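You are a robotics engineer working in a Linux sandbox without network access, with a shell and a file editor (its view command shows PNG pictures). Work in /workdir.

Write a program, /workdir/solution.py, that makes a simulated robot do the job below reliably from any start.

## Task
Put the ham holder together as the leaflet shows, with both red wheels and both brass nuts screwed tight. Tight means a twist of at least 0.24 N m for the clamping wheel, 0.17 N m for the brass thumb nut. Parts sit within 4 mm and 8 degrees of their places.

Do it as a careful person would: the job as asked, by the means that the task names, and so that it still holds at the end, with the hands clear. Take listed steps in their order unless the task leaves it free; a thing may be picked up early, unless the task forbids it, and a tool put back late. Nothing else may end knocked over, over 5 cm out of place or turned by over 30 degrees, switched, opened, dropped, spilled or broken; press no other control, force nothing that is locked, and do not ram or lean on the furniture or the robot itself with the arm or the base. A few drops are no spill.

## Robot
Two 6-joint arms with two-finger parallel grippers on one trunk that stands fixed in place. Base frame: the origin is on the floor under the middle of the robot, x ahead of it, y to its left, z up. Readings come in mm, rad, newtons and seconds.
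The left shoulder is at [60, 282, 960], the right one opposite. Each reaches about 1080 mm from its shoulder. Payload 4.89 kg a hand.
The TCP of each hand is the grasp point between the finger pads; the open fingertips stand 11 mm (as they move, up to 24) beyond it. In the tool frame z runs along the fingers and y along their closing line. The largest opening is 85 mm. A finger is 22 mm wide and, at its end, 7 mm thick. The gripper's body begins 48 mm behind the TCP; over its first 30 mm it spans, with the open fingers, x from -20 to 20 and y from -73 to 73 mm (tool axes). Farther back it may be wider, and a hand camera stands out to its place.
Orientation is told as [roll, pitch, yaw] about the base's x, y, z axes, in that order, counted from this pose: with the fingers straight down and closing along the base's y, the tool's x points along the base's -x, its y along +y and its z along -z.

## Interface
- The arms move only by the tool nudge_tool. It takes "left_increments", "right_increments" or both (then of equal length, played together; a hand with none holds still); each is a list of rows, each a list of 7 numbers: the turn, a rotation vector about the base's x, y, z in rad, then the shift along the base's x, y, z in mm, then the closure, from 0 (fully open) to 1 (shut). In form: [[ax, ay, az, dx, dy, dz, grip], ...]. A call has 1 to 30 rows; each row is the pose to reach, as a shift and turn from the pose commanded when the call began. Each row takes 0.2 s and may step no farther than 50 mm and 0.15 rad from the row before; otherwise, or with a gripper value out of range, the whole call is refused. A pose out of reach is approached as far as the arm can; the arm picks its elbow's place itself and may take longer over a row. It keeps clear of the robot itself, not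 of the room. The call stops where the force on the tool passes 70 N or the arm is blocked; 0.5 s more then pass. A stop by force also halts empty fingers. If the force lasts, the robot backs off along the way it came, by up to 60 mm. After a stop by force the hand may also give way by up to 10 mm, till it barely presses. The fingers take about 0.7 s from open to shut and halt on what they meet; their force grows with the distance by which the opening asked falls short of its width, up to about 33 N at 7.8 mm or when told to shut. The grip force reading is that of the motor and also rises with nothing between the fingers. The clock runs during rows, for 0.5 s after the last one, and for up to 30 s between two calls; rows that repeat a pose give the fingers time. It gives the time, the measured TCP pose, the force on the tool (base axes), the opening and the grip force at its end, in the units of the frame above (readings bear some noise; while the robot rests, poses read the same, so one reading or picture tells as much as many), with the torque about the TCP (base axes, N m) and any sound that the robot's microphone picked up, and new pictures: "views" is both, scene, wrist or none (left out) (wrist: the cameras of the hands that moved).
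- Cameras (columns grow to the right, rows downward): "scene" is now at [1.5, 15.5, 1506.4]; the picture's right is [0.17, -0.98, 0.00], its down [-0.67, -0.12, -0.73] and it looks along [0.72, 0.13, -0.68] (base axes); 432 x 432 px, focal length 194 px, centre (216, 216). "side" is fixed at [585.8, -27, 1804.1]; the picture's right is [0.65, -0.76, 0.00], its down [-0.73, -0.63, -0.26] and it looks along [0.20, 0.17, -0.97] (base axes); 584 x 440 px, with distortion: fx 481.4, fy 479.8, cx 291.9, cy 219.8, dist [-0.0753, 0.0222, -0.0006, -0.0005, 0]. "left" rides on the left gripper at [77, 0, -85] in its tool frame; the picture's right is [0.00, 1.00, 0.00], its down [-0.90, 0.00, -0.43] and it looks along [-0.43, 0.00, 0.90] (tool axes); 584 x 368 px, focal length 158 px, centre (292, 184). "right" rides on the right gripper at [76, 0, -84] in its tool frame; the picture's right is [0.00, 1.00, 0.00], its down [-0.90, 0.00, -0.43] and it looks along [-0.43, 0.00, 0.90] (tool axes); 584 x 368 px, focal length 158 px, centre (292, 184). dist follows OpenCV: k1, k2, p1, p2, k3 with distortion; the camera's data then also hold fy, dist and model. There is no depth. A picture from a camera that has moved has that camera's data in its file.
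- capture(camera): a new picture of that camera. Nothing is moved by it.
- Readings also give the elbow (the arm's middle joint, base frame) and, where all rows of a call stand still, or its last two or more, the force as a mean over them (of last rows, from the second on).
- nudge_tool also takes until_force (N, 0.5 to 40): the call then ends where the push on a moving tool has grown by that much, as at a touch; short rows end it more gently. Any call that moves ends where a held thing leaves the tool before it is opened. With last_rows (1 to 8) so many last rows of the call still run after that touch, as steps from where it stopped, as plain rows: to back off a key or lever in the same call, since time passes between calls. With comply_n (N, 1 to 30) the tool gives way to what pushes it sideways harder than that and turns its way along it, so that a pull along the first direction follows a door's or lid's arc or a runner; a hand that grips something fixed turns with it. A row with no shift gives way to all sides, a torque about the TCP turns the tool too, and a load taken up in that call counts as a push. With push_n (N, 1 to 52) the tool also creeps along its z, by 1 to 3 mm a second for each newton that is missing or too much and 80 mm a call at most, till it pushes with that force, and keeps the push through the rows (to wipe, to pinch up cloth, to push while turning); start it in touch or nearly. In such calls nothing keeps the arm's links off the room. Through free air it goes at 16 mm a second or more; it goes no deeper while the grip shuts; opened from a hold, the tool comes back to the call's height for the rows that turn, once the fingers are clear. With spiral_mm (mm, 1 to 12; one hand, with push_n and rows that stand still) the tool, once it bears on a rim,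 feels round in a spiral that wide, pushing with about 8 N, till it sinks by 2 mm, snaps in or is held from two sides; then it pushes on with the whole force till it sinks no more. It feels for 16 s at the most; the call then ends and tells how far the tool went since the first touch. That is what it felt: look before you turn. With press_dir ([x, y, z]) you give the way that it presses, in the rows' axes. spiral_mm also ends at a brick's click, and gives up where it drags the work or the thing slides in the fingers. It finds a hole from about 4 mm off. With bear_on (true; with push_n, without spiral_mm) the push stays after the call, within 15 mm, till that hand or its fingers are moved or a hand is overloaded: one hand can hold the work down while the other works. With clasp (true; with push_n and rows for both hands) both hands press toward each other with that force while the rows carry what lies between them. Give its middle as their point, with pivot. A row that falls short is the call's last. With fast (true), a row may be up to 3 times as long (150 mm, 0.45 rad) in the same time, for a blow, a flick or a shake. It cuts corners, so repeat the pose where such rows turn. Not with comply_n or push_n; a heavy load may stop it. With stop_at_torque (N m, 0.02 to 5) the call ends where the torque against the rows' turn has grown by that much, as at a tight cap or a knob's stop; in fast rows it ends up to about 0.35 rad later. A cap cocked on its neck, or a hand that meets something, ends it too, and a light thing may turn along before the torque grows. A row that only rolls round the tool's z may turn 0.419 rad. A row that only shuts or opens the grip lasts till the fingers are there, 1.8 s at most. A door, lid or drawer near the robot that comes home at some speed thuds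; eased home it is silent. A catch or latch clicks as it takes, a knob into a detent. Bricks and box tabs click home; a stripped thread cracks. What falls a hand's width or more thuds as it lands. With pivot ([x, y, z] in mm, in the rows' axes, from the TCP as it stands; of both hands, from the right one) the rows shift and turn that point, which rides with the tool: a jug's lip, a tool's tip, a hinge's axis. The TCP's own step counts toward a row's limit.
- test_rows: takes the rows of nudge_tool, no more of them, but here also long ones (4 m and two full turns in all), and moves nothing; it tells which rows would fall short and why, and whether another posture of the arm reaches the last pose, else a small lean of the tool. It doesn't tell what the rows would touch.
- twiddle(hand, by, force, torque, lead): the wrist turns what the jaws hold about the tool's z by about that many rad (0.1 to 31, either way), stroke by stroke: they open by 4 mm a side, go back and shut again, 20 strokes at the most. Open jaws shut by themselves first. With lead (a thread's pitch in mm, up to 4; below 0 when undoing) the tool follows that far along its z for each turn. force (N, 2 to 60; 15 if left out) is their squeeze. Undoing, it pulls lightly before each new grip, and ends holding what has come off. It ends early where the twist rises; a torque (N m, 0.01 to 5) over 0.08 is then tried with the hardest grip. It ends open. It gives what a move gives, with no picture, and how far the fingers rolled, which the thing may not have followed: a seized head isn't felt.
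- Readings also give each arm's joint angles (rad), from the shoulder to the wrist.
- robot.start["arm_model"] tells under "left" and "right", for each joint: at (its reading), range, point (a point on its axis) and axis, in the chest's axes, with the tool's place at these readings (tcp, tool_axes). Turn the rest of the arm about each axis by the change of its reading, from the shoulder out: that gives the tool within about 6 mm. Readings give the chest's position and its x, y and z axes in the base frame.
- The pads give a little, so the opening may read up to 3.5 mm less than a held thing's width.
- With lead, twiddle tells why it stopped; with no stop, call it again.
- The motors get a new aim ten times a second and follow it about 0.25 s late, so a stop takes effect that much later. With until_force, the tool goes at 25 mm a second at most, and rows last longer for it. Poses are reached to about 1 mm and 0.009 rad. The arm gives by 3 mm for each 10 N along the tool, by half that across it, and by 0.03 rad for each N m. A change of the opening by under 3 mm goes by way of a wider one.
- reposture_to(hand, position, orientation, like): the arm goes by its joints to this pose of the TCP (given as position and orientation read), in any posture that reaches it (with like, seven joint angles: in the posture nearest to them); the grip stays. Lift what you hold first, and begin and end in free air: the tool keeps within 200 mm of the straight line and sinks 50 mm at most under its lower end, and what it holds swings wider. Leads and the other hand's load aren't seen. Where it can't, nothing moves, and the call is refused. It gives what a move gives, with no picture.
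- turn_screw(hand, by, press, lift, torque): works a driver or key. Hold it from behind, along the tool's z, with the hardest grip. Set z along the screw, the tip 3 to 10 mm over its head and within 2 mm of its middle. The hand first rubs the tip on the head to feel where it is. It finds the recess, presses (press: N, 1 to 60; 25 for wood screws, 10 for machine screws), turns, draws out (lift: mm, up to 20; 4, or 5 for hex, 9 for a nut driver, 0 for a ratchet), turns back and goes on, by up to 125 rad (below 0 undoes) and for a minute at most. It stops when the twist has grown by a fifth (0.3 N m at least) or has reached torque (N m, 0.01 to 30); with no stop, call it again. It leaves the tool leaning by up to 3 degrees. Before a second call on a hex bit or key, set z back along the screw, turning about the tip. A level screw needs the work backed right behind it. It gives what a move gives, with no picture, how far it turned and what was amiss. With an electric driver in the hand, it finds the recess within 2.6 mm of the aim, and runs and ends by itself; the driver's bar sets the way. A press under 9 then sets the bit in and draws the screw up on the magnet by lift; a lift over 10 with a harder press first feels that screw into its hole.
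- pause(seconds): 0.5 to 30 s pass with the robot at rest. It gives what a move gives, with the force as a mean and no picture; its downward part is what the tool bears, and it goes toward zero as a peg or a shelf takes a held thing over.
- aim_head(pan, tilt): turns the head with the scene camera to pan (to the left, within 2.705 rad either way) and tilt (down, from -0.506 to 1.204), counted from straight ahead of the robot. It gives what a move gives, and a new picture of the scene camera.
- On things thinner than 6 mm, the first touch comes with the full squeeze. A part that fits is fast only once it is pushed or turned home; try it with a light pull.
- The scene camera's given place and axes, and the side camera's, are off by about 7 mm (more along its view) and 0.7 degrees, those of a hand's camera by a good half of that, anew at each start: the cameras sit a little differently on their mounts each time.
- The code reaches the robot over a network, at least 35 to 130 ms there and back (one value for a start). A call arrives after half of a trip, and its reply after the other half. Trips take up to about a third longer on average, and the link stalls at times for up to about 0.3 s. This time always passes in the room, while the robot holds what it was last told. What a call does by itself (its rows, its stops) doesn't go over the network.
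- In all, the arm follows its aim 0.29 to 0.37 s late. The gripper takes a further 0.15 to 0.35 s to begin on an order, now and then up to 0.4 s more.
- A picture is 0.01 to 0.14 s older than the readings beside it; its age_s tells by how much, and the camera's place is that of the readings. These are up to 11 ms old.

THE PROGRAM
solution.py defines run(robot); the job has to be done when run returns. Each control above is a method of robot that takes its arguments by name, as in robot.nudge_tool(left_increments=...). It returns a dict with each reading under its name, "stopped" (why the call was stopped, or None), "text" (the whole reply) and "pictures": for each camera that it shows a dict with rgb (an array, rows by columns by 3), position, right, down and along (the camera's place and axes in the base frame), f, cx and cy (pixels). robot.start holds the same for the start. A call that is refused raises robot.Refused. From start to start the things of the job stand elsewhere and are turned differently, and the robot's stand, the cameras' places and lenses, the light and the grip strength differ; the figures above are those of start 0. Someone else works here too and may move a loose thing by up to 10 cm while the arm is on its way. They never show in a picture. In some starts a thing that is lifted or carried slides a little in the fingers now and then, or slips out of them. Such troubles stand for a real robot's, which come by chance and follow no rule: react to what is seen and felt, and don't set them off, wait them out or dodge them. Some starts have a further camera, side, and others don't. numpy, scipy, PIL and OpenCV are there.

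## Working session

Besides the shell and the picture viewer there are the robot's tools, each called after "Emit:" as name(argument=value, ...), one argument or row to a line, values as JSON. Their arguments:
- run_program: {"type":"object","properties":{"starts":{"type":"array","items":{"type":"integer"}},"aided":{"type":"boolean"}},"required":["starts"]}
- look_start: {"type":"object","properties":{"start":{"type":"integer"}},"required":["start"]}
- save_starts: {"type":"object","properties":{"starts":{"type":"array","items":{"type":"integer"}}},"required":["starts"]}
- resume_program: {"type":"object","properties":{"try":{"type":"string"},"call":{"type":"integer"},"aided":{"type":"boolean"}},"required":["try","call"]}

Start 0 reads:
time_s: 0.0
left_position: [548.7, 287.3, 1034.4]
left_orientation: [0.0, 0.0, 0.0]
left_ft_force: [-0.8, 0.7, -0.4]
left_torque: [0.01, -0.01, 0.02]
left_finger_gap: 85.3
left_grip_force: 0.0
left_joint angles: [-0.003, 0.028, 0.0, 1.824, 1.85, 1.571, -0.003]
left_elbow: [73.8, 410.6, 1385.0]
right_position: [535.3, -166.1, 1092.1]
right_orientation: [0.0, 0.0, 0.0]
right_ft_force: [0.5, -0.9, -0.2]
right_torque: [0.01, -0.01, 0.0]
right_finger_gap: 85.2
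right_grip_force: 0.0
right_joint angles: [0.239, 0.079, 0.0, 1.62, 1.698, 1.571, 0.239]
right_elbow: [87.4, -405.3, 1384.6]
chest position: [-0.1, -0.1, 960.0]
chest axes: [[1.0, 0.0, 0.0], [0.0, 1.0, 0.0], [0.0, 0.0, 1.0]]
head pan, tilt: [0.176, 0.75]
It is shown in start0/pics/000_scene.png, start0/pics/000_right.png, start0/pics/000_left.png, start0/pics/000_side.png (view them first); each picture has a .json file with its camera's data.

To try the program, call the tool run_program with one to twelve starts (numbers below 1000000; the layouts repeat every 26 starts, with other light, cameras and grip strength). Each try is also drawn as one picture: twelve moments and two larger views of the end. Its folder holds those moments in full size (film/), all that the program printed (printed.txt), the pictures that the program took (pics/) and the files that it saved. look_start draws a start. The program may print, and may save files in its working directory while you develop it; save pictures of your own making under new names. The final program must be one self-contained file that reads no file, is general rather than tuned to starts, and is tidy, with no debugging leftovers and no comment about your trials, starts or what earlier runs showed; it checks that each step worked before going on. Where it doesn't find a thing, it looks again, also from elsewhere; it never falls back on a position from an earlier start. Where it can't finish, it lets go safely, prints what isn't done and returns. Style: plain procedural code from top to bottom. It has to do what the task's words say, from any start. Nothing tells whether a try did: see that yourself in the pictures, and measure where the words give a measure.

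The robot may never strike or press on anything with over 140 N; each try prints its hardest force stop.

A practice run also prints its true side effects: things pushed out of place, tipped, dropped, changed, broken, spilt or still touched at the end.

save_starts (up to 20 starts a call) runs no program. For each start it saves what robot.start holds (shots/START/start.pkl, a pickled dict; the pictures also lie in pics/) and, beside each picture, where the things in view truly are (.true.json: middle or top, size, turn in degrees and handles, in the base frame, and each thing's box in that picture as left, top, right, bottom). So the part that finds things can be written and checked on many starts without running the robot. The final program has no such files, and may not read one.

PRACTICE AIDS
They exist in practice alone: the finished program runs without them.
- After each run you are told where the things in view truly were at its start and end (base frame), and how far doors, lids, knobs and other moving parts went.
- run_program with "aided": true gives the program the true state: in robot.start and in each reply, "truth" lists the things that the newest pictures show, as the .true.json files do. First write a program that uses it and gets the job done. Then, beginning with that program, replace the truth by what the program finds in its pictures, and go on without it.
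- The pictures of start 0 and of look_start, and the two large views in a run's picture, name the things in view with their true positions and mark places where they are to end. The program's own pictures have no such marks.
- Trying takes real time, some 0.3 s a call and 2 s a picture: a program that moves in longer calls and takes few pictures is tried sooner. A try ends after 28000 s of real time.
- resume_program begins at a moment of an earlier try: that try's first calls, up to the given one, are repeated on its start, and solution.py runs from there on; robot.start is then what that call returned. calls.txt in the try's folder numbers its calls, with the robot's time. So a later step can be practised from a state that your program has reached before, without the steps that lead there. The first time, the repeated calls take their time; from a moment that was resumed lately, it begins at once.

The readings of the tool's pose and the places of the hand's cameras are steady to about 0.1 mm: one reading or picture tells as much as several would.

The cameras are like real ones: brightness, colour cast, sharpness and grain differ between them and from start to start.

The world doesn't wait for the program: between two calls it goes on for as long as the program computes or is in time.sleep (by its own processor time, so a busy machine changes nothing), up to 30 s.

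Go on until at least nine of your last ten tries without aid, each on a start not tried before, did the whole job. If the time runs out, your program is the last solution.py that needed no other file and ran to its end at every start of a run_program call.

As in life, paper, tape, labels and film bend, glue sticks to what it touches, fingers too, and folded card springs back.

```bash
cd /workdir; ls -laR . | head -50; cat start0/pics/*.json; nproc; free -g; python3 -c "import cv2, scipy, numpy; print(cv2.__version__, scipy.__version__, numpy.__version__)"
```

```text
.:
total 16
drwxr-xr-x  4 agent agent 4096 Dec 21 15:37 .
drwxr-xr-x 22 root  root  4096 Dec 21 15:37 ..
drwxr-xr-x  2 agent agent 4096 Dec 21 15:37 pics
drwxr-xr-x  3 agent agent 4096 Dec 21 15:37 start0

./pics:
total 8
drwxr-xr-x 2 agent agent 4096 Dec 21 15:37 .
drwxr-xr-x 4 agent agent 4096 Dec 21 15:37 ..

./start0:
total 12
drwxr-xr-x 3 agent agent 4096 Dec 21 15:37 .
drwxr-xr-x 4 agent agent 4096 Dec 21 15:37 ..
drwxr-xr-x 2 agent agent 4096 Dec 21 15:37 pics

./start0/pics:
total 1272
drwxr-xr-x 2 agent agent   4096 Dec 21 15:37 .
drwxr-xr-x 3 agent agent   4096 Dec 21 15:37 ..
-rw-r--r-- 1 agent agent    193 Jan  1  1970 000_left.json
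-rw-r--r-- 1 agent agent 303591 Jan  1  1970 000_left.png
-rw-r--r-- 1 agent agent    194 Jan  1  1970 000_right.json
-rw-r--r-- 1 agent agent 320535 Jan  1  1970 000_right.png
-rw-r--r-- 1 agent agent    192 Jan  1  1970 000_scene.json
-rw-r--r-- 1 agent agent 273650 Jan  1  1970 000_scene.png
-rw-r--r-- 1 agent agent    276 Jan  1  1970 000_side.json
-rw-r--r-- 1 agent agent 371099 Jan  1  1970 000_side.png
{"position": [472.1, 287.7, 1118.7], "right": [-0.0005, 1.0, 0.0002], "down": [0.9022, 0.0004, 0.4313], "along": [0.4313, 0.0004, -0.9022], "f": 158.2, "cx": 292.0, "cy": 184.0, "age_s": 0.031}{"position": [459.2, -166.4, 1176.9], "right": [-0.0008, 1.0, 0.0002], "down": [0.9023, 0.0006, 0.4312], "along": [0.4312, 0.0006, -0.9023], "f": 158.2, "cx": 292.0, "cy": 184.0, "age_s": 0.043}{"position": [1.5, 15.5, 1506.4], "right": [0.1749, -0.9846, 0.0], "down": [-0.6709, -0.1192, -0.7319], "along": [0.7206, 0.128, -0.6814], "f": 193.8, "cx": 216.0, "cy": 216.0, "age_s": 0.028}{"position": [585.8, -27.0, 1804.1], "right": [0.6509, -0.7592, 0.0], "down": [-0.7333, -0.6287, -0.2589], "along": [0.1966, 0.1685, -0.9659], "f": 481.4, "cx": 291.9, "cy": 219.8, "fy": 479.8, "dist": [-0.0753, 0.0222, -0.0006, -0.0005, 0], "model": "radial", "age_s": 0.069}2
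               total        used        free      shared  buff/cache   available
Mem:               3           0           3           0           0           3
Swap:              0           0           0
4.12.0 1.16.1 2.3.5
```

View /workdir/start0/pics/000_scene.png

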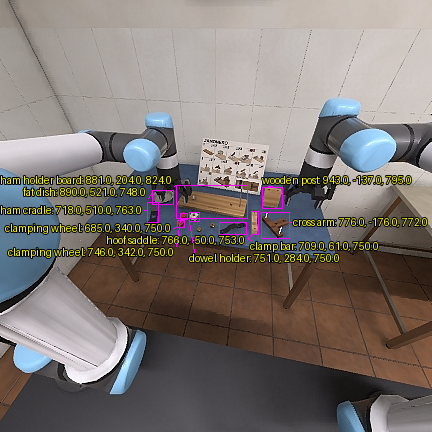

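View /workdir/start0/pics/000_right.png

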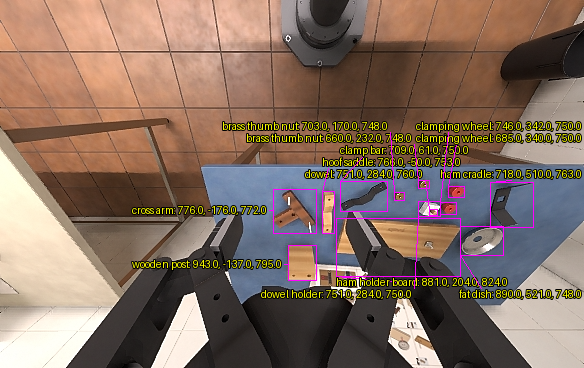

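View /workdir/start0/pics/000_left.png

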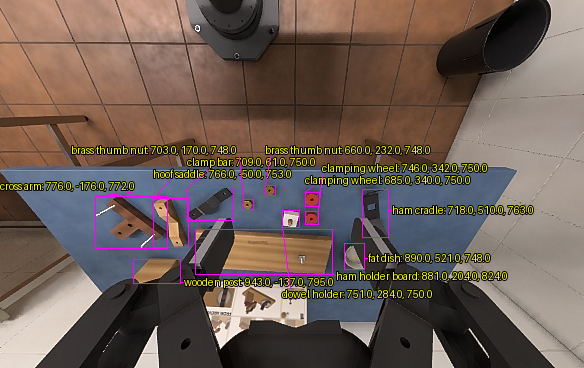

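View /workdir/start0/pics/000_side.png

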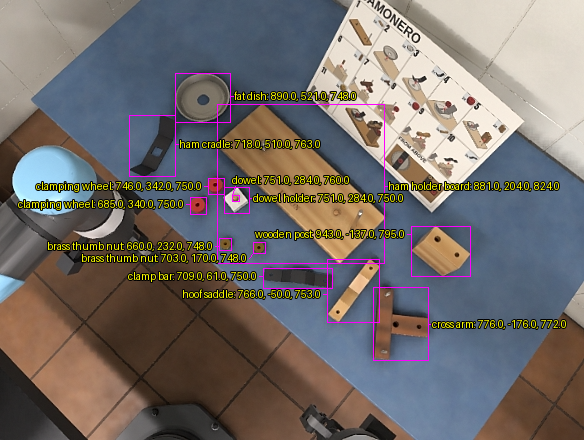

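Emit:
save_starts(
  starts=[0,1,2,3,4,5,6,7,8,9,10,11,12],
)

```text
shots/0: start.pkl, pics/000_scene.true.json, pics/000_right.true.json, pics/000_left.true.json, pics/000_side.true.json
shots/1: start.pkl, pics/000_scene.true.json, pics/000_right.true.json, pics/000_left.true.json, pics/000_side.true.json
shots/2: start.pkl, pics/000_scene.true.json, pics/000_right.true.json, pics/000_left.true.json, pics/000_side.true.json
shots/3: start.pkl, pics/000_scene.true.json, pics/000_right.true.json, pics/000_left.true.json, pics/000_side.true.json
shots/4: start.pkl, pics/000_scene.true.json, pics/000_right.true.json, pics/000_left.true.json, pics/000_side.true.json
shots/5: start.pkl, pics/000_scene.true.json, pics/000_right.true.json, pics/000_left.true.json, pics/000_side.true.json
shots/6: start.pkl, pics/000_scene.true.json, pics/000_right.true.json, pics/000_left.true.json, pics/000_side.true.json
shots/7: start.pkl, pics/000_scene.true.json, pics/000_right.true.json, pics/000_left.true.json, pics/000_side.true.json
shots/8: start.pkl, pics/000_scene.true.json, pics/000_right.true.json, pics/000_left.true.json, pics/000_side.true.json
shots/9: start.pkl, pics/000_scene.true.json, pics/000_right.true.json, pics/000_left.true.json, pics/000_side.true.json
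shots/10: start.pkl, pics/000_scene.true.json, pics/000_right.true.json, pics/000_left.true.json, pics/000_side.true.json
shots/11: start.pkl, pics/000_scene.true.json, pics/000_right.true.json, pics/000_left.true.json, pics/000_side.true.json
shots/12: start.pkl, pics/000_scene.true.json, pics/000_right.true.json, pics/000_left.true.json, pics/000_side.true.json
```

Emit:
look_start(
  start=1,
)

```text
time_s: 0.0
left_position: [539.5, 264.4, 1011.8]
left_orientation: [0.0, 0.0, 0.0]
left_ft_force: [0.4, -0.4, 0.0]
left_torque: [-0.01, 0.0, 0.02]
left_finger_gap: 85.1
left_grip_force: 0.0
left_joint angles: [0.045, 0.038, 0.0, 1.873, 1.911, 1.571, 0.045]
left_elbow: [76.9, 408.6, 1384.8]
right_position: [623.6, -194.3, 1020.2]
right_orientation: [0.0, 0.0, 0.0]
right_ft_force: [0.1, -0.1, -0.4]
right_torque: [-0.03, -0.03, 0.05]
right_finger_gap: 85.4
right_grip_force: 0.0
right_joint angles: [0.159, 0.274, 0.0, 1.573, 1.847, 1.571, 0.159]
right_elbow: [172.8, -395.2, 1370.2]
chest position: [-0.0, 0.1, 959.9]
chest axes: [[1.0, 0.0, 0.0], [0.0, 1.0, 0.0], [0.0, 0.0, 1.0]]
head pan, tilt: [0.202, 0.747]
pictures: runs/002_start1/pics/000_scene.png, runs/002_start1/pics/000_right.png, runs/002_start1/pics/000_left.png, runs/002_start1/pics/000_side.png
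```

```bash
cd /workdir; ls -R shots/0 runs; for f in shots/0/pics/*.true.json; do echo $f; cat $f; echo; done; python3 -c "
import pickle
d=pickle.load(open('shots/0/start.pkl','rb'))
for k,v in d.items():
    if k!='pictures': print(k, v)
for k,v in d['pictures'].items(): print(k, {a:(b if a!='rgb' else b.shape) for a,b in v.items()})
"
```

```text
runs:
002_start1

runs/002_start1:
pics

runs/002_start1/pics:
000_left.json
000_left.png
000_right.json
000_right.png
000_scene.json
000_scene.png
000_side.json
000_side.png

shots/0:
pics
start.pkl

shots/0/pics:
000_left.json
000_left.png
000_left.true.json
000_right.json
000_right.png
000_right.true.json
000_scene.json
000_scene.png
000_scene.true.json
000_side.json
000_side.png
000_side.true.json
shots/0/pics/000_left.true.json
{"time_s": 0.0, "things": [{"name": "ham holder board", "centre": [881.0, 204.0, 824.0], "size": [400.0, 150.0, 169.0], "yaw": -94.0, "tilt": 0, "foot_top_z": [740.0, 909.0], "box": [195, 229, 332, 274]}, {"name": "fat dish", "centre": [890.0, 521.0, 748.0], "size": [132.0, 132.0, 17.0], "yaw": -98.0, "tilt": 0, "foot_top_z": [740.0, 757.0], "box": [344, 243, 364, 269]}, {"name": "ham cradle", "centre": [718.0, 510.0, 763.0], "size": [40.0, 152.0, 46.0], "yaw": -73.0, "tilt": 0, "foot_top_z": [740.0, 786.0], "box": [362, 189, 388, 237]}, {"name": "wooden post", "centre": [943.0, -137.0, 795.0], "size": [90.0, 40.0, 110.0], "yaw": -91.0, "tilt": 0, "foot_top_z": [740.0, 850.0], "box": [133, 259, 180, 283]}, {"name": "dowel", "centre": [751.0, 284.0, 760.0], "size": [12.0, 12.0, 32.0], "yaw": -101.0, "tilt": 0, "foot_top_z": [744.0, 776.0]}, {"name": "cross arm", "centre": [776.0, -176.0, 772.0], "size": [111.0, 150.0, 64.0], "yaw": -56.0, "tilt": 0, "foot_top_z": [740.0, 804.0], "box": [95, 196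, 167, 248]}, {"name": "hoof saddle", "centre": [766.0, -50.0, 753.0], "size": [28.0, 150.0, 26.0], "yaw": -87.0, "tilt": 0, "foot_top_z": [740.0, 766.0], "box": [153, 198, 188, 247]}, {"name": "clamp bar", "centre": [709.0, 61.0, 750.0], "size": [28.0, 150.0, 21.0], "yaw": 34.0, "tilt": 0, "foot_top_z": [740.0, 761.0], "box": [187, 187, 233, 220]}, {"name": "clamping wheel", "centre": [685.0, 340.0, 750.0], "size": [34.0, 34.0, 20.0], "yaw": -66.0, "tilt": 0, "foot_top_z": [740.0, 760.0], "box": [305, 192, 319, 206]}, {"name": "brass thumb nut", "centre": [660.0, 232.0, 748.0], "size": [25.0, 25.0, 16.0], "yaw": -105.0, "tilt": 0, "foot_top_z": [740.0, 756.0], "box": [265, 185, 275, 195]}, {"name": "clamping wheel", "centre": [746.0, 342.0, 750.0], "size": [34.0, 34.0, 20.0], "yaw": -97.0, "tilt": 0, "foot_top_z": [740.0, 760.0], "box": [305, 211, 318, 224]}, {"name": "brass thumb nut", "centre": [703.0, 170.0, 748.0], "size": [25.0, 25.0, 16.0], "yaw": -91.0, "tilt": 0, "foot_top_z": [740.0, 756.0], "box": [243, 199, 253, 209]}, {"name": "dowel holder", "centre": [751.0, 284.0, 750.0], "size": [40.0, 40.0, 20.0], "yaw": -101.0, "tilt": 0, "foot_top_z": [740.0, 760.0], "box": [282, 210, 299, 227]}]}
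shots/0/pics/000_right.true.json
{"time_s": 0.0, "things": [{"name": "ham holder board", "centre": [881.0, 204.0, 824.0], "size": [400.0, 150.0, 169.0], "yaw": -94.0, "tilt": 0, "foot_top_z": [740.0, 909.0], "box": [336, 218, 460, 276]}, {"name": "fat dish", "centre": [890.0, 521.0, 748.0], "size": [132.0, 132.0, 17.0], "yaw": -98.0, "tilt": 0, "foot_top_z": [740.0, 757.0], "box": [460, 226, 503, 255]}, {"name": "ham cradle", "centre": [718.0, 510.0, 763.0], "size": [40.0, 152.0, 46.0], "yaw": -73.0, "tilt": 0, "foot_top_z": [740.0, 786.0], "box": [490, 182, 533, 227]}, {"name": "wooden post", "centre": [943.0, -137.0, 795.0], "size": [90.0, 40.0, 110.0], "yaw": -91.0, "tilt": 0, "foot_top_z": [740.0, 850.0], "box": [288, 245, 316, 280]}, {"name": "dowel", "centre": [751.0, 284.0, 760.0], "size": [12.0, 12.0, 32.0], "yaw": -101.0, "tilt": 0, "foot_top_z": [744.0, 776.0], "box": [429, 209, 437, 215]}, {"name": "cross arm", "centre": [776.0, -176.0, 772.0], "size": [111.0, 150.0, 64.0], "yaw": -56.0, "tilt": 0, "foot_top_z": [740.0, 804.0], "box": [273, 189, 316, 233]}, {"name": "hoof saddle", "centre": [766.0, -50.0, 753.0], "size": [28.0, 150.0, 26.0], "yaw": -87.0, "tilt": 0, "foot_top_z": [740.0, 766.0], "box": [322, 191, 334, 233]}, {"name": "clamp bar", "centre": [709.0, 61.0, 750.0], "size": [28.0, 150.0, 21.0], "yaw": 34.0, "tilt": 0, "foot_top_z": [740.0, 761.0], "box": [340, 181, 387, 211]}, {"name": "clamping wheel", "centre": [685.0, 340.0, 750.0], "size": [34.0, 34.0, 20.0], "yaw": -66.0, "tilt": 0, "foot_top_z": [740.0, 760.0], "box": [448, 186, 464, 197]}, {"name": "brass thumb nut", "centre": [660.0, 232.0, 748.0], "size": [25.0, 25.0, 16.0], "yaw": -105.0, "tilt": 0, "foot_top_z": [740.0, 756.0], "box": [418, 180, 429, 188]}, {"name": "clamping wheel", "centre":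 [746.0, 342.0, 750.0], "size": [34.0, 34.0, 20.0], "yaw": -97.0, "tilt": 0, "foot_top_z": [740.0, 760.0], "box": [440, 202, 456, 214]}, {"name": "brass thumb nut", "centre": [703.0, 170.0, 748.0], "size": [25.0, 25.0, 16.0], "yaw": -91.0, "tilt": 0, "foot_top_z": [740.0, 756.0], "box": [394, 192, 404, 200]}, {"name": "dowel holder", "centre": [751.0, 284.0, 750.0], "size": [40.0, 40.0, 20.0], "yaw": -101.0, "tilt": 0, "foot_top_z": [740.0, 760.0], "box": [418, 201, 440, 216]}]}
shots/0/pics/000_scene.true.json
{"time_s": 0.0, "things": [{"name": "ham holder board", "centre": [881.0, 204.0, 824.0], "size": [400.0, 150.0, 169.0], "yaw": -94.0, "tilt": 0, "foot_top_z": [740.0, 909.0], "box": [176, 185, 247, 218]}, {"name": "fat dish", "centre": [890.0, 521.0, 748.0], "size": [132.0, 132.0, 17.0], "yaw": -98.0, "tilt": 0, "foot_top_z": [740.0, 757.0], "box": [152, 190, 173, 204]}, {"name": "ham cradle", "centre": [718.0, 510.0, 763.0], "size": [40.0, 152.0, 46.0], "yaw": -73.0, "tilt": 0, "foot_top_z": [740.0, 786.0], "box": [147, 202, 158, 222]}, {"name": "wooden post", "centre": [943.0, -137.0, 795.0], "size": [90.0, 40.0, 110.0], "yaw": -91.0, "tilt": 0, "foot_top_z": [740.0, 850.0], "box": [262, 187, 282, 208]}, {"name": "dowel", "centre": [751.0, 284.0, 760.0], "size": [12.0, 12.0, 32.0], "yaw": -101.0, "tilt": 0, "foot_top_z": [744.0, 776.0]}, {"name": "cross arm", "centre": [776.0, -176.0, 772.0], "size": [111.0, 150.0, 64.0], "yaw": -56.0, "tilt": 0, "foot_top_z": [740.0, 804.0], "box": [261, 212, 289, 238]}, {"name": "hoof saddle", "centre": [766.0, -50.0, 753.0], "size": [28.0, 150.0, 26.0], "yaw": -87.0, "tilt": 0, "foot_top_z": [740.0, 766.0], "box": [251, 211, 258, 234]}, {"name": "clamp bar", "centre": [709.0, 61.0, 750.0], "size": [28.0, 150.0, 21.0], "yaw":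 34.0, "tilt": 0, "foot_top_z": [740.0, 761.0], "box": [219, 222, 246, 234]}, {"name": "clamping wheel", "centre": [685.0, 340.0, 750.0], "size": [34.0, 34.0, 20.0], "yaw": -66.0, "tilt": 0, "foot_top_z": [740.0, 760.0], "box": [177, 220, 184, 227]}, {"name": "brass thumb nut", "centre": [660.0, 232.0, 748.0], "size": [25.0, 25.0, 16.0], "yaw": -105.0, "tilt": 0, "foot_top_z": [740.0, 756.0]}, {"name": "clamping wheel", "centre": [746.0, 342.0, 750.0], "size": [34.0, 34.0, 20.0], "yaw": -97.0, "tilt": 0, "foot_top_z": [740.0, 760.0], "box": [180, 213, 187, 219]}, {"name": "brass thumb nut", "centre": [703.0, 170.0, 748.0], "size": [25.0, 25.0, 16.0], "yaw": -91.0, "tilt": 0, "foot_top_z": [740.0, 756.0]}, {"name": "dowel holder", "centre": [751.0, 284.0, 750.0], "size": [40.0, 40.0, 20.0], "yaw": -101.0, "tilt": 0, "foot_top_z": [740.0, 760.0], "box": [189, 212, 199, 221]}]}
shots/0/pics/000_side.true.json
{"time_s": 0.0, "things": [{"name": "ham holder board", "centre": [881.0, 204.0, 824.0], "size": [400.0, 150.0, 169.0], "yaw": -94.0, "tilt": 0, "foot_top_z": [740.0, 909.0], "box": [217, 104, 384, 263]}, {"name": "fat dish", "centre": [890.0, 521.0, 748.0], "size": [132.0, 132.0, 17.0], "yaw": -98.0, "tilt": 0, "foot_top_z": [740.0, 757.0], "box": [175, 73, 230, 122]}, {"name": "ham cradle", "centre": [718.0, 510.0, 763.0], "size": [40.0, 152.0, 46.0], "yaw": -73.0, "tilt": 0, "foot_top_z": [740.0, 786.0], "box": [129, 115, 175, 176]}, {"name": "wooden post", "centre": [943.0, -137.0, 795.0], "size": [90.0, 40.0, 110.0], "yaw": -91.0, "tilt": 0, "foot_top_z": [740.0, 850.0], "box": [411, 226, 470, 276]}, {"name": "dowel", "centre": [751.0, 284.0, 760.0], "size": [12.0, 12.0, 32.0], "yaw": -101.0, "tilt": 0, "foot_top_z": [744.0, 776.0], "box": [232, 195, 239, 201]}, {"name":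 "cross arm", "centre": [776.0, -176.0, 772.0], "size": [111.0, 150.0, 64.0], "yaw": -56.0, "tilt": 0, "foot_top_z": [740.0, 804.0], "box": [373, 287, 428, 360]}, {"name": "hoof saddle", "centre": [766.0, -50.0, 753.0], "size": [28.0, 150.0, 26.0], "yaw": -87.0, "tilt": 0, "foot_top_z": [740.0, 766.0], "box": [327, 259, 379, 322]}, {"name": "clamp bar", "centre": [709.0, 61.0, 750.0], "size": [28.0, 150.0, 21.0], "yaw": 34.0, "tilt": 0, "foot_top_z": [740.0, 761.0], "box": [263, 268, 332, 288]}, {"name": "clamping wheel", "centre": [685.0, 340.0, 750.0], "size": [34.0, 34.0, 20.0], "yaw": -66.0, "tilt": 0, "foot_top_z": [740.0, 760.0], "box": [190, 197, 206, 214]}, {"name": "brass thumb nut", "centre": [660.0, 232.0, 748.0], "size": [25.0, 25.0, 16.0], "yaw": -105.0, "tilt": 0, "foot_top_z": [740.0, 756.0], "box": [219, 238, 231, 250]}, {"name": "clamping wheel", "centre": [746.0, 342.0, 750.0], "size": [34.0, 34.0, 20.0], "yaw": -97.0, "tilt": 0, "foot_top_z": [740.0, 760.0], "box": [208, 178, 224, 194]}, {"name": "brass thumb nut", "centre": [703.0, 170.0, 748.0], "size": [25.0, 25.0, 16.0], "yaw": -91.0, "tilt": 0, "foot_top_z": [740.0, 756.0], "box": [253, 242, 265, 253]}, {"name": "dowel holder", "centre": [751.0, 284.0, 750.0], "size": [40.0, 40.0, 20.0], "yaw": -101.0, "tilt": 0, "foot_top_z": [740.0, 760.0], "box": [224, 187, 249, 213]}]}
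stopped None
text time_s: 0.0
left_position: [548.7, 287.3, 1034.4]
left_orientation: [0.0, 0.0, 0.0]
left_ft_force: [-0.8, 0.7, -0.4]
left_torque: [0.01, -0.01, 0.02]
left_finger_gap: 85.3
left_grip_force: 0.0
left_joint angles: [-0.003, 0.028, 0.0, 1.824, 1.85, 1.571, -0.003]
left_elbow: [73.8, 410.6, 1385.0]
right_position: [535.3, -166.1, 1092.1]
right_orientation: [0.0, 0.0, 0.0]
right_ft_force: [0.5, -0.9, -0.2]
right_torque: [0.01, -0.01, 0.0]
right_finger_gap: 85.2
right_grip_force: 0.0
right_joint angles: [0.239, 0.079, 0.0, 1.62, 1.698, 1.571, 0.239]
right_elbow: [87.4, -405.3, 1384.6]
chest position: [-0.1, -0.1, 960.0]
chest axes: [[1.0, 0.0, 0.0], [0.0, 1.0, 0.0], [0.0, 0.0, 1.0]]
head pan, tilt: [0.176, 0.75]
time_s 0.0
left_position [548.7, 287.3, 1034.4]
left_orientation [0.0, 0.0, 0.0]
left_ft_force [-0.8, 0.7, -0.4]
left_torque [0.01, -0.01, 0.02]
left_finger_gap 85.3
left_grip_force 0.0
left_joint angles [-0.003, 0.028, 0.0, 1.824, 1.85, 1.571, -0.003]
left_elbow [73.8, 410.6, 1385.0]
right_position [535.3, -166.1, 1092.1]
right_orientation [0.0, 0.0, 0.0]
right_ft_force [0.5, -0.9, -0.2]
right_torque [0.01, -0.01, 0.0]
right_finger_gap 85.2
right_grip_force 0.0
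right_joint angles [0.239, 0.079, 0.0, 1.62, 1.698, 1.571, 0.239]
right_elbow [87.4, -405.3, 1384.6]
chest position [-0.1, -0.1, 960.0]
chest axes [[1.0, 0.0, 0.0], [0.0, 1.0, 0.0], [0.0, 0.0, 1.0]]
head pan, tilt [0.176, 0.75]
arm_model {'left': {'at': [-0.00314, 0.02723, 0.0, 1.82369, 1.85092, 1.5708, -0.00332], 'range': [[-2.96706, 2.96706], [-1.65806, 1.95477], [0.0, 0.0], [0.03491, 2.86234], [-1.15192, 4.76475], [-2.96706, 2.96706], [-3.05433, 3.05433]], 'point': [[60.0, 420.0, 0.0], [60.4, 282.0, 0.0], [60.4, 282.0, 0.0], [71.6, 413.0, 424.8], [448.3, 414.3, 316.5], [448.7, 287.3, 316.5], [548.7, 287.6, 216.5]], 'axis': [[0.0, 0.0, -1.0], [-0.0032, 1.0, 0.0], [0.0, 0.0, 0.0], [-0.0032, 1.0, 0.0], [0.0032, -1.0, 0.0], [1.0, 0.0032, 0.0], [0.0, 0.0, 1.0]], 'slides': [False, False, False, False, False, False, False], 'tcp': [548.7, 287.6, 74.4], 'tool_axes': [[-1.0, 0.0, 0.0], [0.0, 1.0, 0.0], [0.0, 0.0, -1.0]]}, 'right': {'at': [0.23911, 0.07784, 0.0, 1.61949, 1.69733, 1.5708, 0.23911], 'range': [[-2.96706, 2.96706], [-1.65806, 1.95477], [0.0, 0.0], [0.03491, 2.86234], [-1.15192, 4.76475], [-2.96706, 2.96706], [-3.05433, 3.05433]], 'point': [[60.0, -420.0, 0.0], [27.3, -285.9, 0.0], [27.3, -285.9, 0.0], [90.5, -405.4, 423.7], [468.3, -313.3, 374.2], [438.2, -189.9, 374.2], [535.3, -166.2, 274.2]], 'axis': [[0.0, 0.0, 1.0], [-0.2368, 0.9715, 0.0], [0.0, 0.0, 0.0], [-0.2368, 0.9715, 0.0], [0.2368, -0.9715, 0.0], [-0.9715, -0.2368, 0.0001], [0.0, 0.0, -1.0]], 'slides': [False, False, False, False, False, False, False], 'tcp': [535.3, -166.2, 132.1], 'tool_axes': [[-1.0, 0.0, 0.0], [0.0, 1.0, 0.0], [0.0, 0.0, -1.0]]}}
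scene {'position': array([1.5000e+00, 1.5500e+01, 1.5064e+03]), 'right': array([ 0.1749, -0.9846,  0.    ]), 'down': array([-0.6709, -0.1192, -0.7319]), 'along': array([ 0.7206,  0.128 , -0.6814]), 'f': 193.8, 'cx': 216.0, 'cy': 216.0, 'age_s': 0.028, 'rgb': (432, 432, 3)}
right {'position': array([ 459.2, -166.4, 1176.9]), 'right': array([-8.e-04,  1.e+00,  2.e-04]), 'down': array([9.023e-01, 6.000e-04, 4.312e-01]), 'along': array([ 4.312e-01,  6.000e-04, -9.023e-01]), 'f': 158.2, 'cx': 292.0, 'cy': 184.0, 'age_s': 0.043, 'rgb': (368, 584, 3)}
left {'position': array([ 472.1,  287.7, 1118.7]), 'right': array([-5.e-04,  1.e+00,  2.e-04]), 'down': array([9.022e-01, 4.000e-04, 4.313e-01]), 'along': array([ 4.313e-01,  4.000e-04, -9.022e-01]), 'f': 158.2, 'cx': 292.0, 'cy': 184.0, 'age_s': 0.031, 'rgb': (368, 584, 3)}
side {'position': array([ 585.8,  -27. , 1804.1]), 'right': array([ 0.6509, -0.7592,  0.    ]), 'down': array([-0.7333, -0.6287, -0.2589]), 'along': array([ 0.1966,  0.1685, -0.9659]), 'f': 481.4, 'cx': 291.9, 'cy': 219.8, 'fy': 479.8, 'dist': array([-0.0753,  0.0222, -0.0006, -0.0005,  0.    ]), 'model': 'radial', 'age_s': 0.069, 'rgb': (440, 584, 3)}
```

View /workdir/runs/002_start1/pics/000_side.png

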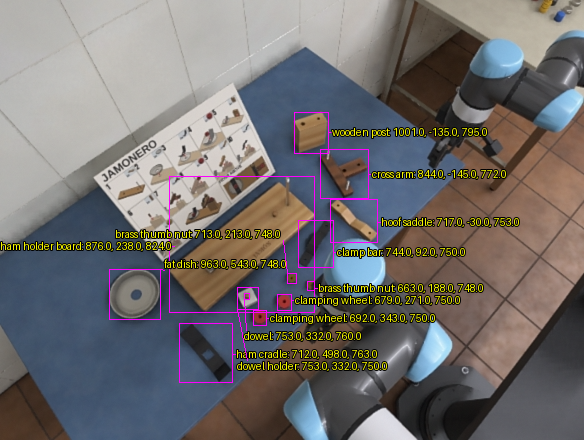

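Emit:
save_starts(
  starts=[13,14,15,16,17,18,19,20,21,22,23,24,25],
)

```text
shots/13: start.pkl, pics/000_scene.true.json, pics/000_right.true.json, pics/000_left.true.json, pics/000_side.true.json
shots/14: start.pkl, pics/000_scene.true.json, pics/000_right.true.json, pics/000_left.true.json, pics/000_side.true.json
shots/15: start.pkl, pics/000_scene.true.json, pics/000_right.true.json, pics/000_left.true.json, pics/000_side.true.json
shots/16: start.pkl, pics/000_scene.true.json, pics/000_right.true.json, pics/000_left.true.json, pics/000_side.true.json
shots/17: start.pkl, pics/000_scene.true.json, pics/000_right.true.json, pics/000_left.true.json, pics/000_side.true.json
shots/18: start.pkl, pics/000_scene.true.json, pics/000_right.true.json, pics/000_left.true.json, pics/000_side.true.json
shots/19: start.pkl, pics/000_scene.true.json, pics/000_right.true.json, pics/000_left.true.json, pics/000_side.true.json
shots/20: start.pkl, pics/000_scene.true.json, pics/000_right.true.json, pics/000_left.true.json, pics/000_side.true.json
shots/21: start.pkl, pics/000_scene.true.json, pics/000_right.true.json, pics/000_left.true.json, pics/000_side.true.json
shots/22: start.pkl, pics/000_scene.true.json, pics/000_right.true.json, pics/000_left.true.json, pics/000_side.true.json
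shots/23: start.pkl, pics/000_scene.true.json, pics/000_right.true.json, pics/000_left.true.json, pics/000_side.true.json
shots/24: start.pkl, pics/000_scene.true.json, pics/000_right.true.json, pics/000_left.true.json, pics/000_side.true.json
shots/25: start.pkl, pics/000_scene.true.json, pics/000_right.true.json, pics/000_left.true.json, pics/000_side.true.json
```

```bash
cd /workdir; cat > lay.py <<'E'
import json,glob,pickle,collections
import numpy as np
A=collections.defaultdict(list)
for s in range(26):
    th={}
    for f in glob.glob(f'shots/{s}/pics/*.true.json'):
        for t in json.load(open(f))['things']:
            th[(t['name'],tuple(t['centre']))]=t
    d=pickle.load(open(f'shots/{s}/start.pkl','rb'))
    print(s, list(d['pictures']), d['left_position'], d['right_position'], d['chest position'], d['head pan, tilt'], d['pictures']['left']['f'], d['pictures']['right']['f'])
    for k,t in sorted(th.items()):
        A[t['name']].append([s]+t['centre']+t['size']+[t['yaw'],t['tilt']]+t['foot_top_z'])
for k,v in A.items():
    print(k)
    v=np.array(v)
    if k in('ham holder board','cross arm','wooden post','ham cradle','hoof saddle','clamp bar'):
        for r in v: print('  ',r.astype(int).tolist())
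    else:
        print(v.min(0),v.max(0))
E
python3 lay.py
```

```text
0 ['scene', 'right', 'left', 'side'] [548.7, 287.3, 1034.4] [535.3, -166.1, 1092.1] [-0.1, -0.1, 960.0] [0.176, 0.75] 158.2 158.2
1 ['scene', 'right', 'left', 'side'] [539.5, 264.4, 1011.8] [623.6, -194.3, 1020.2] [-0.0, 0.1, 959.9] [0.202, 0.747] 158.2 158.2
2 ['scene', 'right', 'left', 'side'] [566.5, 380.8, 1072.5] [547.4, -120.6, 1005.2] [0.1, 0.1, 960.1] [0.108, 0.819] 158.2 158.2
3 ['scene', 'right', 'left', 'side'] [637.8, 279.5, 1020.7] [542.5, -141.1, 1078.7] [0.0, 0.1, 960.1] [0.206, 0.733] 158.2 158.2
4 ['scene', 'right', 'left', 'side'] [627.7, 426.9, 1005.5] [621.2, -219.6, 1085.3] [-0.1, -0.0, 960.0] [0.227, 0.815] 158.2 158.2
5 ['scene', 'right', 'left', 'side'] [559.0, 262.0, 988.6] [636.1, -176.0, 1005.5] [0.1, 0.1, 960.2] [0.124, 0.742] 158.2 158.2
6 ['scene', 'right', 'left', 'side'] [652.0, 418.1, 1088.5] [632.5, -220.1, 1033.7] [-0.0, 0.0, 960.1] [0.141, 0.937] 158.2 158.2
7 ['scene', 'right', 'left', 'side'] [534.5, 293.9, 1016.0] [545.0, -131.1, 1092.9] [0.1, -0.2, 959.8] [0.236, 0.634] 158.2 158.2
8 ['scene', 'right', 'left', 'side'] [644.9, 393.7, 998.7] [529.2, -184.0, 1077.4] [-0.1, 0.0, 960.1] [0.157, 0.737] 158.2 158.2
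9 ['scene', 'right', 'left', 'side'] [502.2, 248.9, 1024.9] [666.1, -254.0, 1057.6] [0.0, -0.2, 960.2] [0.239, 0.86] 158.2 158.2
10 ['scene', 'right', 'left', 'side'] [613.0, 337.2, 1089.5] [549.1, -112.3, 1061.4] [-0.0, 0.0, 959.9] [0.159, 0.785] 158.2 158.2
11 ['scene', 'right', 'left', 'side'] [531.5, 377.8, 1034.4] [542.9, -140.1, 1041.8] [-0.0, -0.0, 959.9] [0.251, 0.799] 158.2 158.2
12 ['scene', 'right', 'left', 'side'] [573.9, 379.1, 1012.7] [679.1, -262.6, 1052.2] [0.0, 0.1, 960.0] [0.234, 0.672] 158.2 158.2
13 ['scene', 'right', 'left', 'side'] [506.4, 240.3, 1067.3] [541.7, -143.9, 1087.3] [0.0, -0.0, 959.9] [0.122, 0.682] 158.2 158.2
14 ['scene', 'right', 'left', 'side'] [609.8, 312.4, 1051.2] [544.9, -131.3, 1016.8] [-0.0, -0.0, 959.8] [0.157, 0.717] 158.2 158.2
15 ['scene', 'right', 'left', 'side'] [585.9, 382.9, 1043.0] [650.2, -236.4, 1056.0] [-0.0, -0.1, 960.1] [0.12, 0.593] 158.2 158.2
16 ['scene', 'right', 'left', 'side'] [615.3, 288.0, 996.5] [520.4, -207.9, 1062.8] [0.0, -0.0, 960.0] [0.096, 0.7] 158.2 158.2
17 ['scene', 'right', 'left', 'side'] [678.0, 361.3, 1086.9] [696.4, -263.5, 999.8] [0.1, 0.1, 959.8] [0.147, 0.738] 158.2 158.2
18 ['scene', 'right', 'left', 'side'] [584.2, 324.2, 1000.6] [546.2, -126.2, 1058.6] [0.1, -0.0, 959.9] [0.241, 0.63] 158.2 158.2
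19 ['scene', 'right', 'left', 'side'] [621.2, 354.0, 1053.7] [550.0, -107.4, 1085.7] [0.0, 0.1, 960.1] [0.195, 0.742] 158.2 158.2
20 ['scene', 'right', 'left', 'side'] [664.9, 344.9, 1044.2] [530.0, -182.1, 1064.2] [0.1, -0.1, 959.9] [0.161, 0.749] 158.2 158.2
21 ['scene', 'right', 'left', 'side'] [586.8, 445.2, 1055.1] [554.8, -81.0, 1066.0] [-0.0, 0.1, 960.0] [0.155, 0.766] 158.2 158.2
22 ['scene', 'right', 'left', 'side'] [666.5, 318.8, 1052.0] [541.9, -143.1, 1043.5] [-0.0, -0.1, 960.1] [0.105, 0.581] 158.2 158.2
23 ['scene', 'right', 'left', 'side'] [715.4, 329.3, 1001.0] [620.0, -200.0, 1054.9] [0.1, 0.1, 959.9] [0.162, 0.733] 158.2 158.2
24 ['scene', 'right', 'left', 'side'] [614.7, 312.7, 1073.5] [526.0, -192.9, 1087.7] [0.0, -0.0, 959.9] [0.136, 0.798] 158.2 158.2
25 ['scene', 'right', 'left', 'side'] [531.7, 290.3, 1057.8] [674.6, -143.5, 1001.6] [0.3, -0.1, 960.2] [0.265, 0.716] 158.2 158.2
brass thumb nut
[   0.  645.  113.  748.   25.   25.   16. -126.    0.  740.  756.] [ 25. 798. 337. 748.  25.  25.  16. -53.   0. 740. 756.]
clamp bar
   [0, 709, 61, 750, 28, 150, 21, 34, 0, 740, 761]
   [1, 744, 92, 750, 28, 150, 21, 16, 0, 740, 761]
   [2, 734, 119, 750, 28, 150, 21, 28, 0, 740, 761]
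   [3, 678, 116, 750, 28, 150, 21, -22, 0, 740, 761]
   [4, 704, 109, 750, 28, 150, 21, 31, 0, 740, 761]
   [5, 712, 130, 750, 28, 150, 21, -22, 0, 740, 761]
   [6, 704, 80, 750, 28, 150, 21, -6, 0, 740, 761]
   [7, 695, 132, 750, 28, 150, 21, 33, 0, 740, 761]
   [8, 764, 110, 750, 28, 150, 21, 22, 0, 740, 761]
   [9, 686, 91, 750, 28, 150, 21, -3, 0, 740, 761]
   [10, 691, 114, 750, 28, 150, 21, 19, 0, 740, 761]
   [11, 777, 91, 750, 28, 150, 21, 6, 0, 740, 761]
   [12, 779, 97, 750, 28, 150, 21, -3, 0, 740, 761]
   [13, 744, 98, 750, 28, 150, 21, -12, 0, 740, 761]
   [14, 713, 103, 750, 28, 150, 21, 21, 0, 740, 761]
   [15, 671, 117, 750, 28, 150, 21, 11, 0, 740, 761]
   [16, 713, 74, 750, 28, 150, 21, 0, 0, 740, 761]
   [17, 702, 117, 750, 28, 150, 21, 7, 0, 740, 761]
   [18, 672, 126, 750, 28, 150, 21, -21, 0, 740, 761]
   [19, 708, 78, 750, 28, 150, 21, -20, 0, 740, 761]
   [20, 687, 126, 750, 28, 150, 21, 1, 0, 740, 761]
   [21, 733, 103, 750, 28, 150, 21, -20, 0, 740, 761]
   [22, 740, 88, 750, 28, 150, 21, -10, 0, 740, 761]
   [23, 710, 114, 750, 28, 150, 21, 8, 0, 740, 761]
   [24, 687, 131, 750, 28, 150, 21, -21, 0, 740, 761]
   [25, 720, 93, 750, 28, 150, 21, 18, 0, 740, 761]
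clamping wheel
[   0.  652.  269.  750.   34.   34.   20. -129.    0.  740.  760.] [ 25. 788. 448. 750.  34.  34.  20. -52.   0. 740. 760.]
cross arm
   [0, 776, -176, 772, 111, 150, 64, -56, 0, 740, 804]
   [1, 844, -145, 772, 111, 150, 64, -107, 0, 740, 804]
   [2, 769, -158, 772, 111, 150, 64, -94, 0, 740, 804]
   [3, 845, -137, 772, 111, 150, 64, -93, 0, 740, 804]
   [4, 728, -161, 772, 111, 150, 64, -113, 0, 740, 804]
   [5, 806, -150, 772, 111, 150, 64, -86, 0, 740, 804]
   [6, 735, -164, 772, 111, 150, 64, -66, 0, 740, 804]
   [7, 769, -131, 772, 111, 150, 64, -87, 0, 740, 804]
   [8, 839, -211, 772, 111, 150, 64, -80, 0, 740, 804]
   [9, 818, -160, 772, 111, 150, 64, -124, 0, 740, 804]
   [10, 827, -159, 772, 111, 150, 64, -116, 0, 740, 804]
   [11, 770, -166, 772, 111, 150, 64, -105, 0, 740, 804]
   [12, 750, -183, 772, 111, 150, 64, -100, 0, 740, 804]
   [13, 805, -157, 772, 111, 150, 64, -60, 0, 740, 804]
   [14, 794, -144, 772, 111, 150, 64, -103, 0, 740, 804]
   [15, 766, -164, 772, 111, 150, 64, -125, 0, 740, 804]
   [16, 748, -167, 772, 111, 150, 64, -74, 0, 740, 804]
   [17, 749, -159, 772, 111, 150, 64, -97, 0, 740, 804]
   [18, 758, -183, 772, 111, 150, 64, -81, 0, 740, 804]
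   [19, 799, -189, 772, 111, 150, 64, -98, 0, 740, 804]
   [20, 726, -170, 772, 111, 150, 64, -91, 0, 740, 804]
   [21, 883, -180, 772, 111, 150, 64, -67, 0, 740, 804]
   [22, 802, -170, 772, 111, 150, 64, -72, 0, 740, 804]
   [23, 868, -210, 772, 111, 150, 64, -89, 0, 740, 804]
   [24, 735, -180, 772, 111, 150, 64, -102, 0, 740, 804]
   [25, 822, -197, 772, 111, 150, 64, -68, 0, 740, 804]
dowel
[   0.  661.  232.  760.   12.   12.   32. -115.    0.  744.  776.] [ 25. 756. 332. 760.  12.  12.  32. -55.   0. 744. 776.]
dowel holder
[   0.  661.  232.  750.   40.   40.   20. -115.    0.  740.  760.] [ 25. 756. 332. 750.  40.  40.  20. -55.   0. 740. 760.]
fat dish
[   0.  890.  480.  748.  132.  132.   17. -121.    0.  740.  757.] [  25. 1008.  589.  748.  132.  132.   17.  -65.    0.  740.  757.]
ham cradle
   [0, 718, 510, 763, 40, 152, 46, -73, 0, 740, 786]
   [1, 712, 498, 763, 40, 152, 46, -90, 0, 740, 786]
   [2, 708, 526, 763, 40, 152, 46, -111, 0, 740, 786]
   [3, 713, 517, 763, 40, 152, 46, -108, 0, 740, 786]
   [4, 734, 482, 763, 40, 152, 46, -69, 0, 740, 786]
   [5, 709, 487, 763, 40, 152, 46, -114, 0, 740, 786]
   [6, 742, 550, 763, 40, 152, 46, -95, 0, 740, 786]
   [7, 728, 495, 763, 40, 152, 46, -102, 0, 740, 786]
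   [8, 704, 447, 763, 40, 152, 46, -88, 0, 740, 786]
   [9, 725, 462, 763, 40, 152, 46, -103, 0, 740, 786]
   [10, 744, 525, 763, 40, 152, 46, -121, 0, 740, 786]
   [11, 715, 497, 763, 40, 152, 46, -66, 0, 740, 786]
   [12, 714, 508, 763, 40, 152, 46, -68, 0, 740, 786]
   [13, 704, 515, 763, 40, 152, 46, -89, 0, 740, 786]
   [14, 745, 518, 763, 40, 152, 46, -60, 0, 740, 786]
   [15, 729, 502, 763, 40, 152, 46, -84, 0, 740, 786]
   [16, 736, 516, 763, 40, 152, 46, -97, 0, 740, 786]
   [17, 730, 506, 763, 40, 152, 46, -77, 0, 740, 786]
   [18, 740, 527, 763, 40, 152, 46, -95, 0, 740, 786]
   [19, 735, 518, 763, 40, 152, 46, -92, 0, 740, 786]
   [20, 738, 508, 763, 40, 152, 46, -87, 0, 740, 786]
   [21, 751, 519, 763, 40, 152, 46, -93, 0, 740, 786]
   [22, 712, 465, 763, 40, 152, 46, -93, 0, 740, 786]
   [23, 722, 497, 763, 40, 152, 46, -85, 0, 740, 786]
   [24, 726, 519, 763, 40, 152, 46, -117, 0, 740, 786]
   [25, 703, 536, 763, 40, 152, 46, -92, 0, 740, 786]
ham holder board
   [0, 881, 204, 824, 400, 150, 169, -94, 0, 740, 909]
   [1, 876, 238, 824, 400, 150, 169, -90, 0, 740, 909]
   [2, 895, 200, 824, 400, 150, 169, -84, 0, 740, 909]
   [3, 862, 198, 824, 400, 150, 169, -90, 0, 740, 909]
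   [4, 912, 241, 824, 400, 150, 169, -91, 0, 740, 909]
   [5, 915, 210, 824, 400, 150, 169, -78, 0, 740, 909]
   [6, 893, 226, 824, 400, 150, 169, -85, 0, 740, 909]
   [7, 912, 175, 824, 400, 150, 169, -89, 0, 740, 909]
   [8, 931, 228, 824, 400, 150, 169, -96, 0, 740, 909]
   [9, 862, 192, 824, 400, 150, 169, -91, 0, 740, 909]
   [10, 875, 196, 824, 400, 150, 169, -95, 0, 740, 909]
   [11, 909, 241, 824, 400, 150, 169, -92, 0, 740, 909]
   [12, 901, 196, 824, 400, 150, 169, -92, 0, 740, 909]
   [13, 890, 246, 824, 400, 150, 169, -95, 0, 740, 909]
   [14, 934, 231, 824, 400, 150, 169, -83, 0, 740, 909]
   [15, 891, 195, 824, 400, 150, 169, -92, 0, 740, 909]
   [16, 907, 204, 824, 400, 150, 169, -89, 0, 740, 909]
   [17, 930, 221, 824, 400, 150, 169, -83, 0, 740, 909]
   [18, 913, 241, 824, 400, 150, 169, -78, 0, 740, 909]
   [19, 892, 220, 824, 400, 150, 169, -99, 0, 740, 909]
   [20, 912, 253, 824, 400, 150, 169, -94, 0, 740, 909]
   [21, 912, 240, 824, 400, 150, 169, -95, 0, 740, 909]
   [22, 916, 226, 824, 400, 150, 169, -84, 0, 740, 909]
   [23, 892, 242, 824, 400, 150, 169, -96, 0, 740, 909]
   [24, 921, 201, 824, 400, 150, 169, -86, 0, 740, 909]
   [25, 892, 252, 824, 400, 150, 169, -94, 0, 740, 909]
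hoof saddle
   [0, 766, -50, 753, 28, 150, 26, -87, 0, 740, 766]
   [1, 717, -30, 753, 28, 150, 26, -89, 0, 740, 766]
   [2, 793, -51, 753, 28, 150, 26, -100, 0, 740, 766]
   [3, 806, -37, 753, 28, 150, 26, -89, 0, 740, 766]
   [4, 706, -8, 753, 28, 150, 26, -78, 0, 740, 766]
   [5, 752, -48, 753, 28, 150, 26, -93, 0, 740, 766]
   [6, 745, -34, 753, 28, 150, 26, -89, 0, 740, 766]
   [7, 712, -10, 753, 28, 150, 26, -77, 0, 740, 766]
   [8, 856, -33, 753, 28, 150, 26, -105, 0, 740, 766]
   [9, 740, -40, 753, 28, 150, 26, -90, 0, 740, 766]
   [10, 741, -47, 753, 28, 150, 26, -90, 0, 740, 766]
   [11, 814, -38, 753, 28, 150, 26, -101, 0, 740, 766]
   [12, 725, -67, 753, 28, 150, 26, -79, 0, 740, 766]
   [13, 758, -10, 753, 28, 150, 26, -88, 0, 740, 766]
   [14, 768, -41, 753, 28, 150, 26, -91, 0, 740, 766]
   [15, 708, -23, 753, 28, 150, 26, -100, 0, 740, 766]
   [16, 712, -32, 753, 28, 150, 26, -90, 0, 740, 766]
   [17, 707, -45, 753, 28, 150, 26, -85, 0, 740, 766]
   [18, 706, -18, 753, 28, 150, 26, -86, 0, 740, 766]
   [19, 810, -53, 753, 28, 150, 26, -81, 0, 740, 766]
   [20, 742, -8, 753, 28, 150, 26, -92, 0, 740, 766]
   [21, 725, -11, 753, 28, 150, 26, -87, 0, 740, 766]
   [22, 807, -36, 753, 28, 150, 26, -90, 0, 740, 766]
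   [23, 785, -51, 753, 28, 150, 26, -98, 0, 740, 766]
   [24, 710, -32, 753, 28, 150, 26, -70, 0, 740, 766]
   [25, 775, -63, 753, 28, 150, 26, -75, 0, 740, 766]
wooden post
   [0, 943, -137, 795, 90, 40, 110, -91, 0, 740, 850]
   [1, 1001, -135, 795, 90, 40, 110, -110, 0, 740, 850]
   [2, 1012, -92, 795, 90, 40, 110, -109, 0, 740, 850]
   [3, 967, -140, 795, 90, 40, 110, -95, 0, 740, 850]
   [4, 981, -76, 795, 90, 40, 110, -61, 0, 740, 850]
   [5, 988, -122, 795, 90, 40, 110, -105, 0, 740, 850]
   [6, 932, -162, 795, 90, 40, 110, -87, 0, 740, 850]
   [7, 963, -152, 795, 90, 40, 110, -63, 0, 740, 850]
   [8, 1031, -116, 795, 90, 40, 110, -124, 0, 740, 850]
   [9, 1062, -80, 795, 90, 40, 110, -82, 0, 740, 850]
   [10, 972, -129, 795, 90, 40, 110, -100, 0, 740, 850]
   [11, 943, -41, 795, 90, 40, 110, -104, 0, 740, 850]
   [12, 1038, -64, 795, 90, 40, 110, -61, 0, 740, 850]
   [13, 997, -145, 795, 90, 40, 110, -69, 0, 740, 850]
   [14, 933, -62, 795, 90, 40, 110, -102, 0, 740, 850]
   [15, 926, -71, 795, 90, 40, 110, -96, 0, 740, 850]
   [16, 917, -125, 795, 90, 40, 110, -84, 0, 740, 850]
   [17, 973, -118, 795, 90, 40, 110, -121, 0, 740, 850]
   [18, 934, -136, 795, 90, 40, 110, -91, 0, 740, 850]
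   [19, 1006, -107, 795, 90, 40, 110, -97, 0, 740, 850]
   [20, 938, -147, 795, 90, 40, 110, -125, 0, 740, 850]
   [21, 871, -33, 795, 90, 40, 110, -116, 0, 740, 850]
   [22, 1013, -135, 795, 90, 40, 110, -122, 0, 740, 850]
   [23, 1042, -124, 795, 90, 40, 110, -75, 0, 740, 850]
   [24, 956, -105, 795, 90, 40, 110, -67, 0, 740, 850]
   [25, 987, -144, 795, 90, 40, 110, -79, 0, 740, 850]
```

```bash
cd /workdir; cat > up.py <<'E'
import sys
from PIL import Image
# usage: up.py in out scale [l t r b] [rot]
im=Image.open(sys.argv[1]); s=float(sys.argv[3])
if len(sys.argv)>=8: im=im.crop(tuple(map(int,sys.argv[4:8])))
if len(sys.argv) in(5,9): im=im.rotate(float(sys.argv[-1]),expand=True,resample=Image.BICUBIC)
im.resize((int(im.width*s),int(im.height*s)),Image.LANCZOS).save(sys.argv[2])
E
mkdir -p v; python3 up.py shots/0/pics/000_side.png v/a.png 2.4; python3 up.py shots/0/pics/000_scene.png v/b.png 6 130 120 320 260
python3 - <<'E'
from PIL import Image
W=Image.new('RGB',(584*3,440*3))
for i in range(9):
    W.paste(Image.open(f'/workdir/shots/{i+1}/pics/000_side.png'),((i%3)*584,(i//3)*440))
W.save('/workdir/v/c.png')
E
```

```text
(no output)
```

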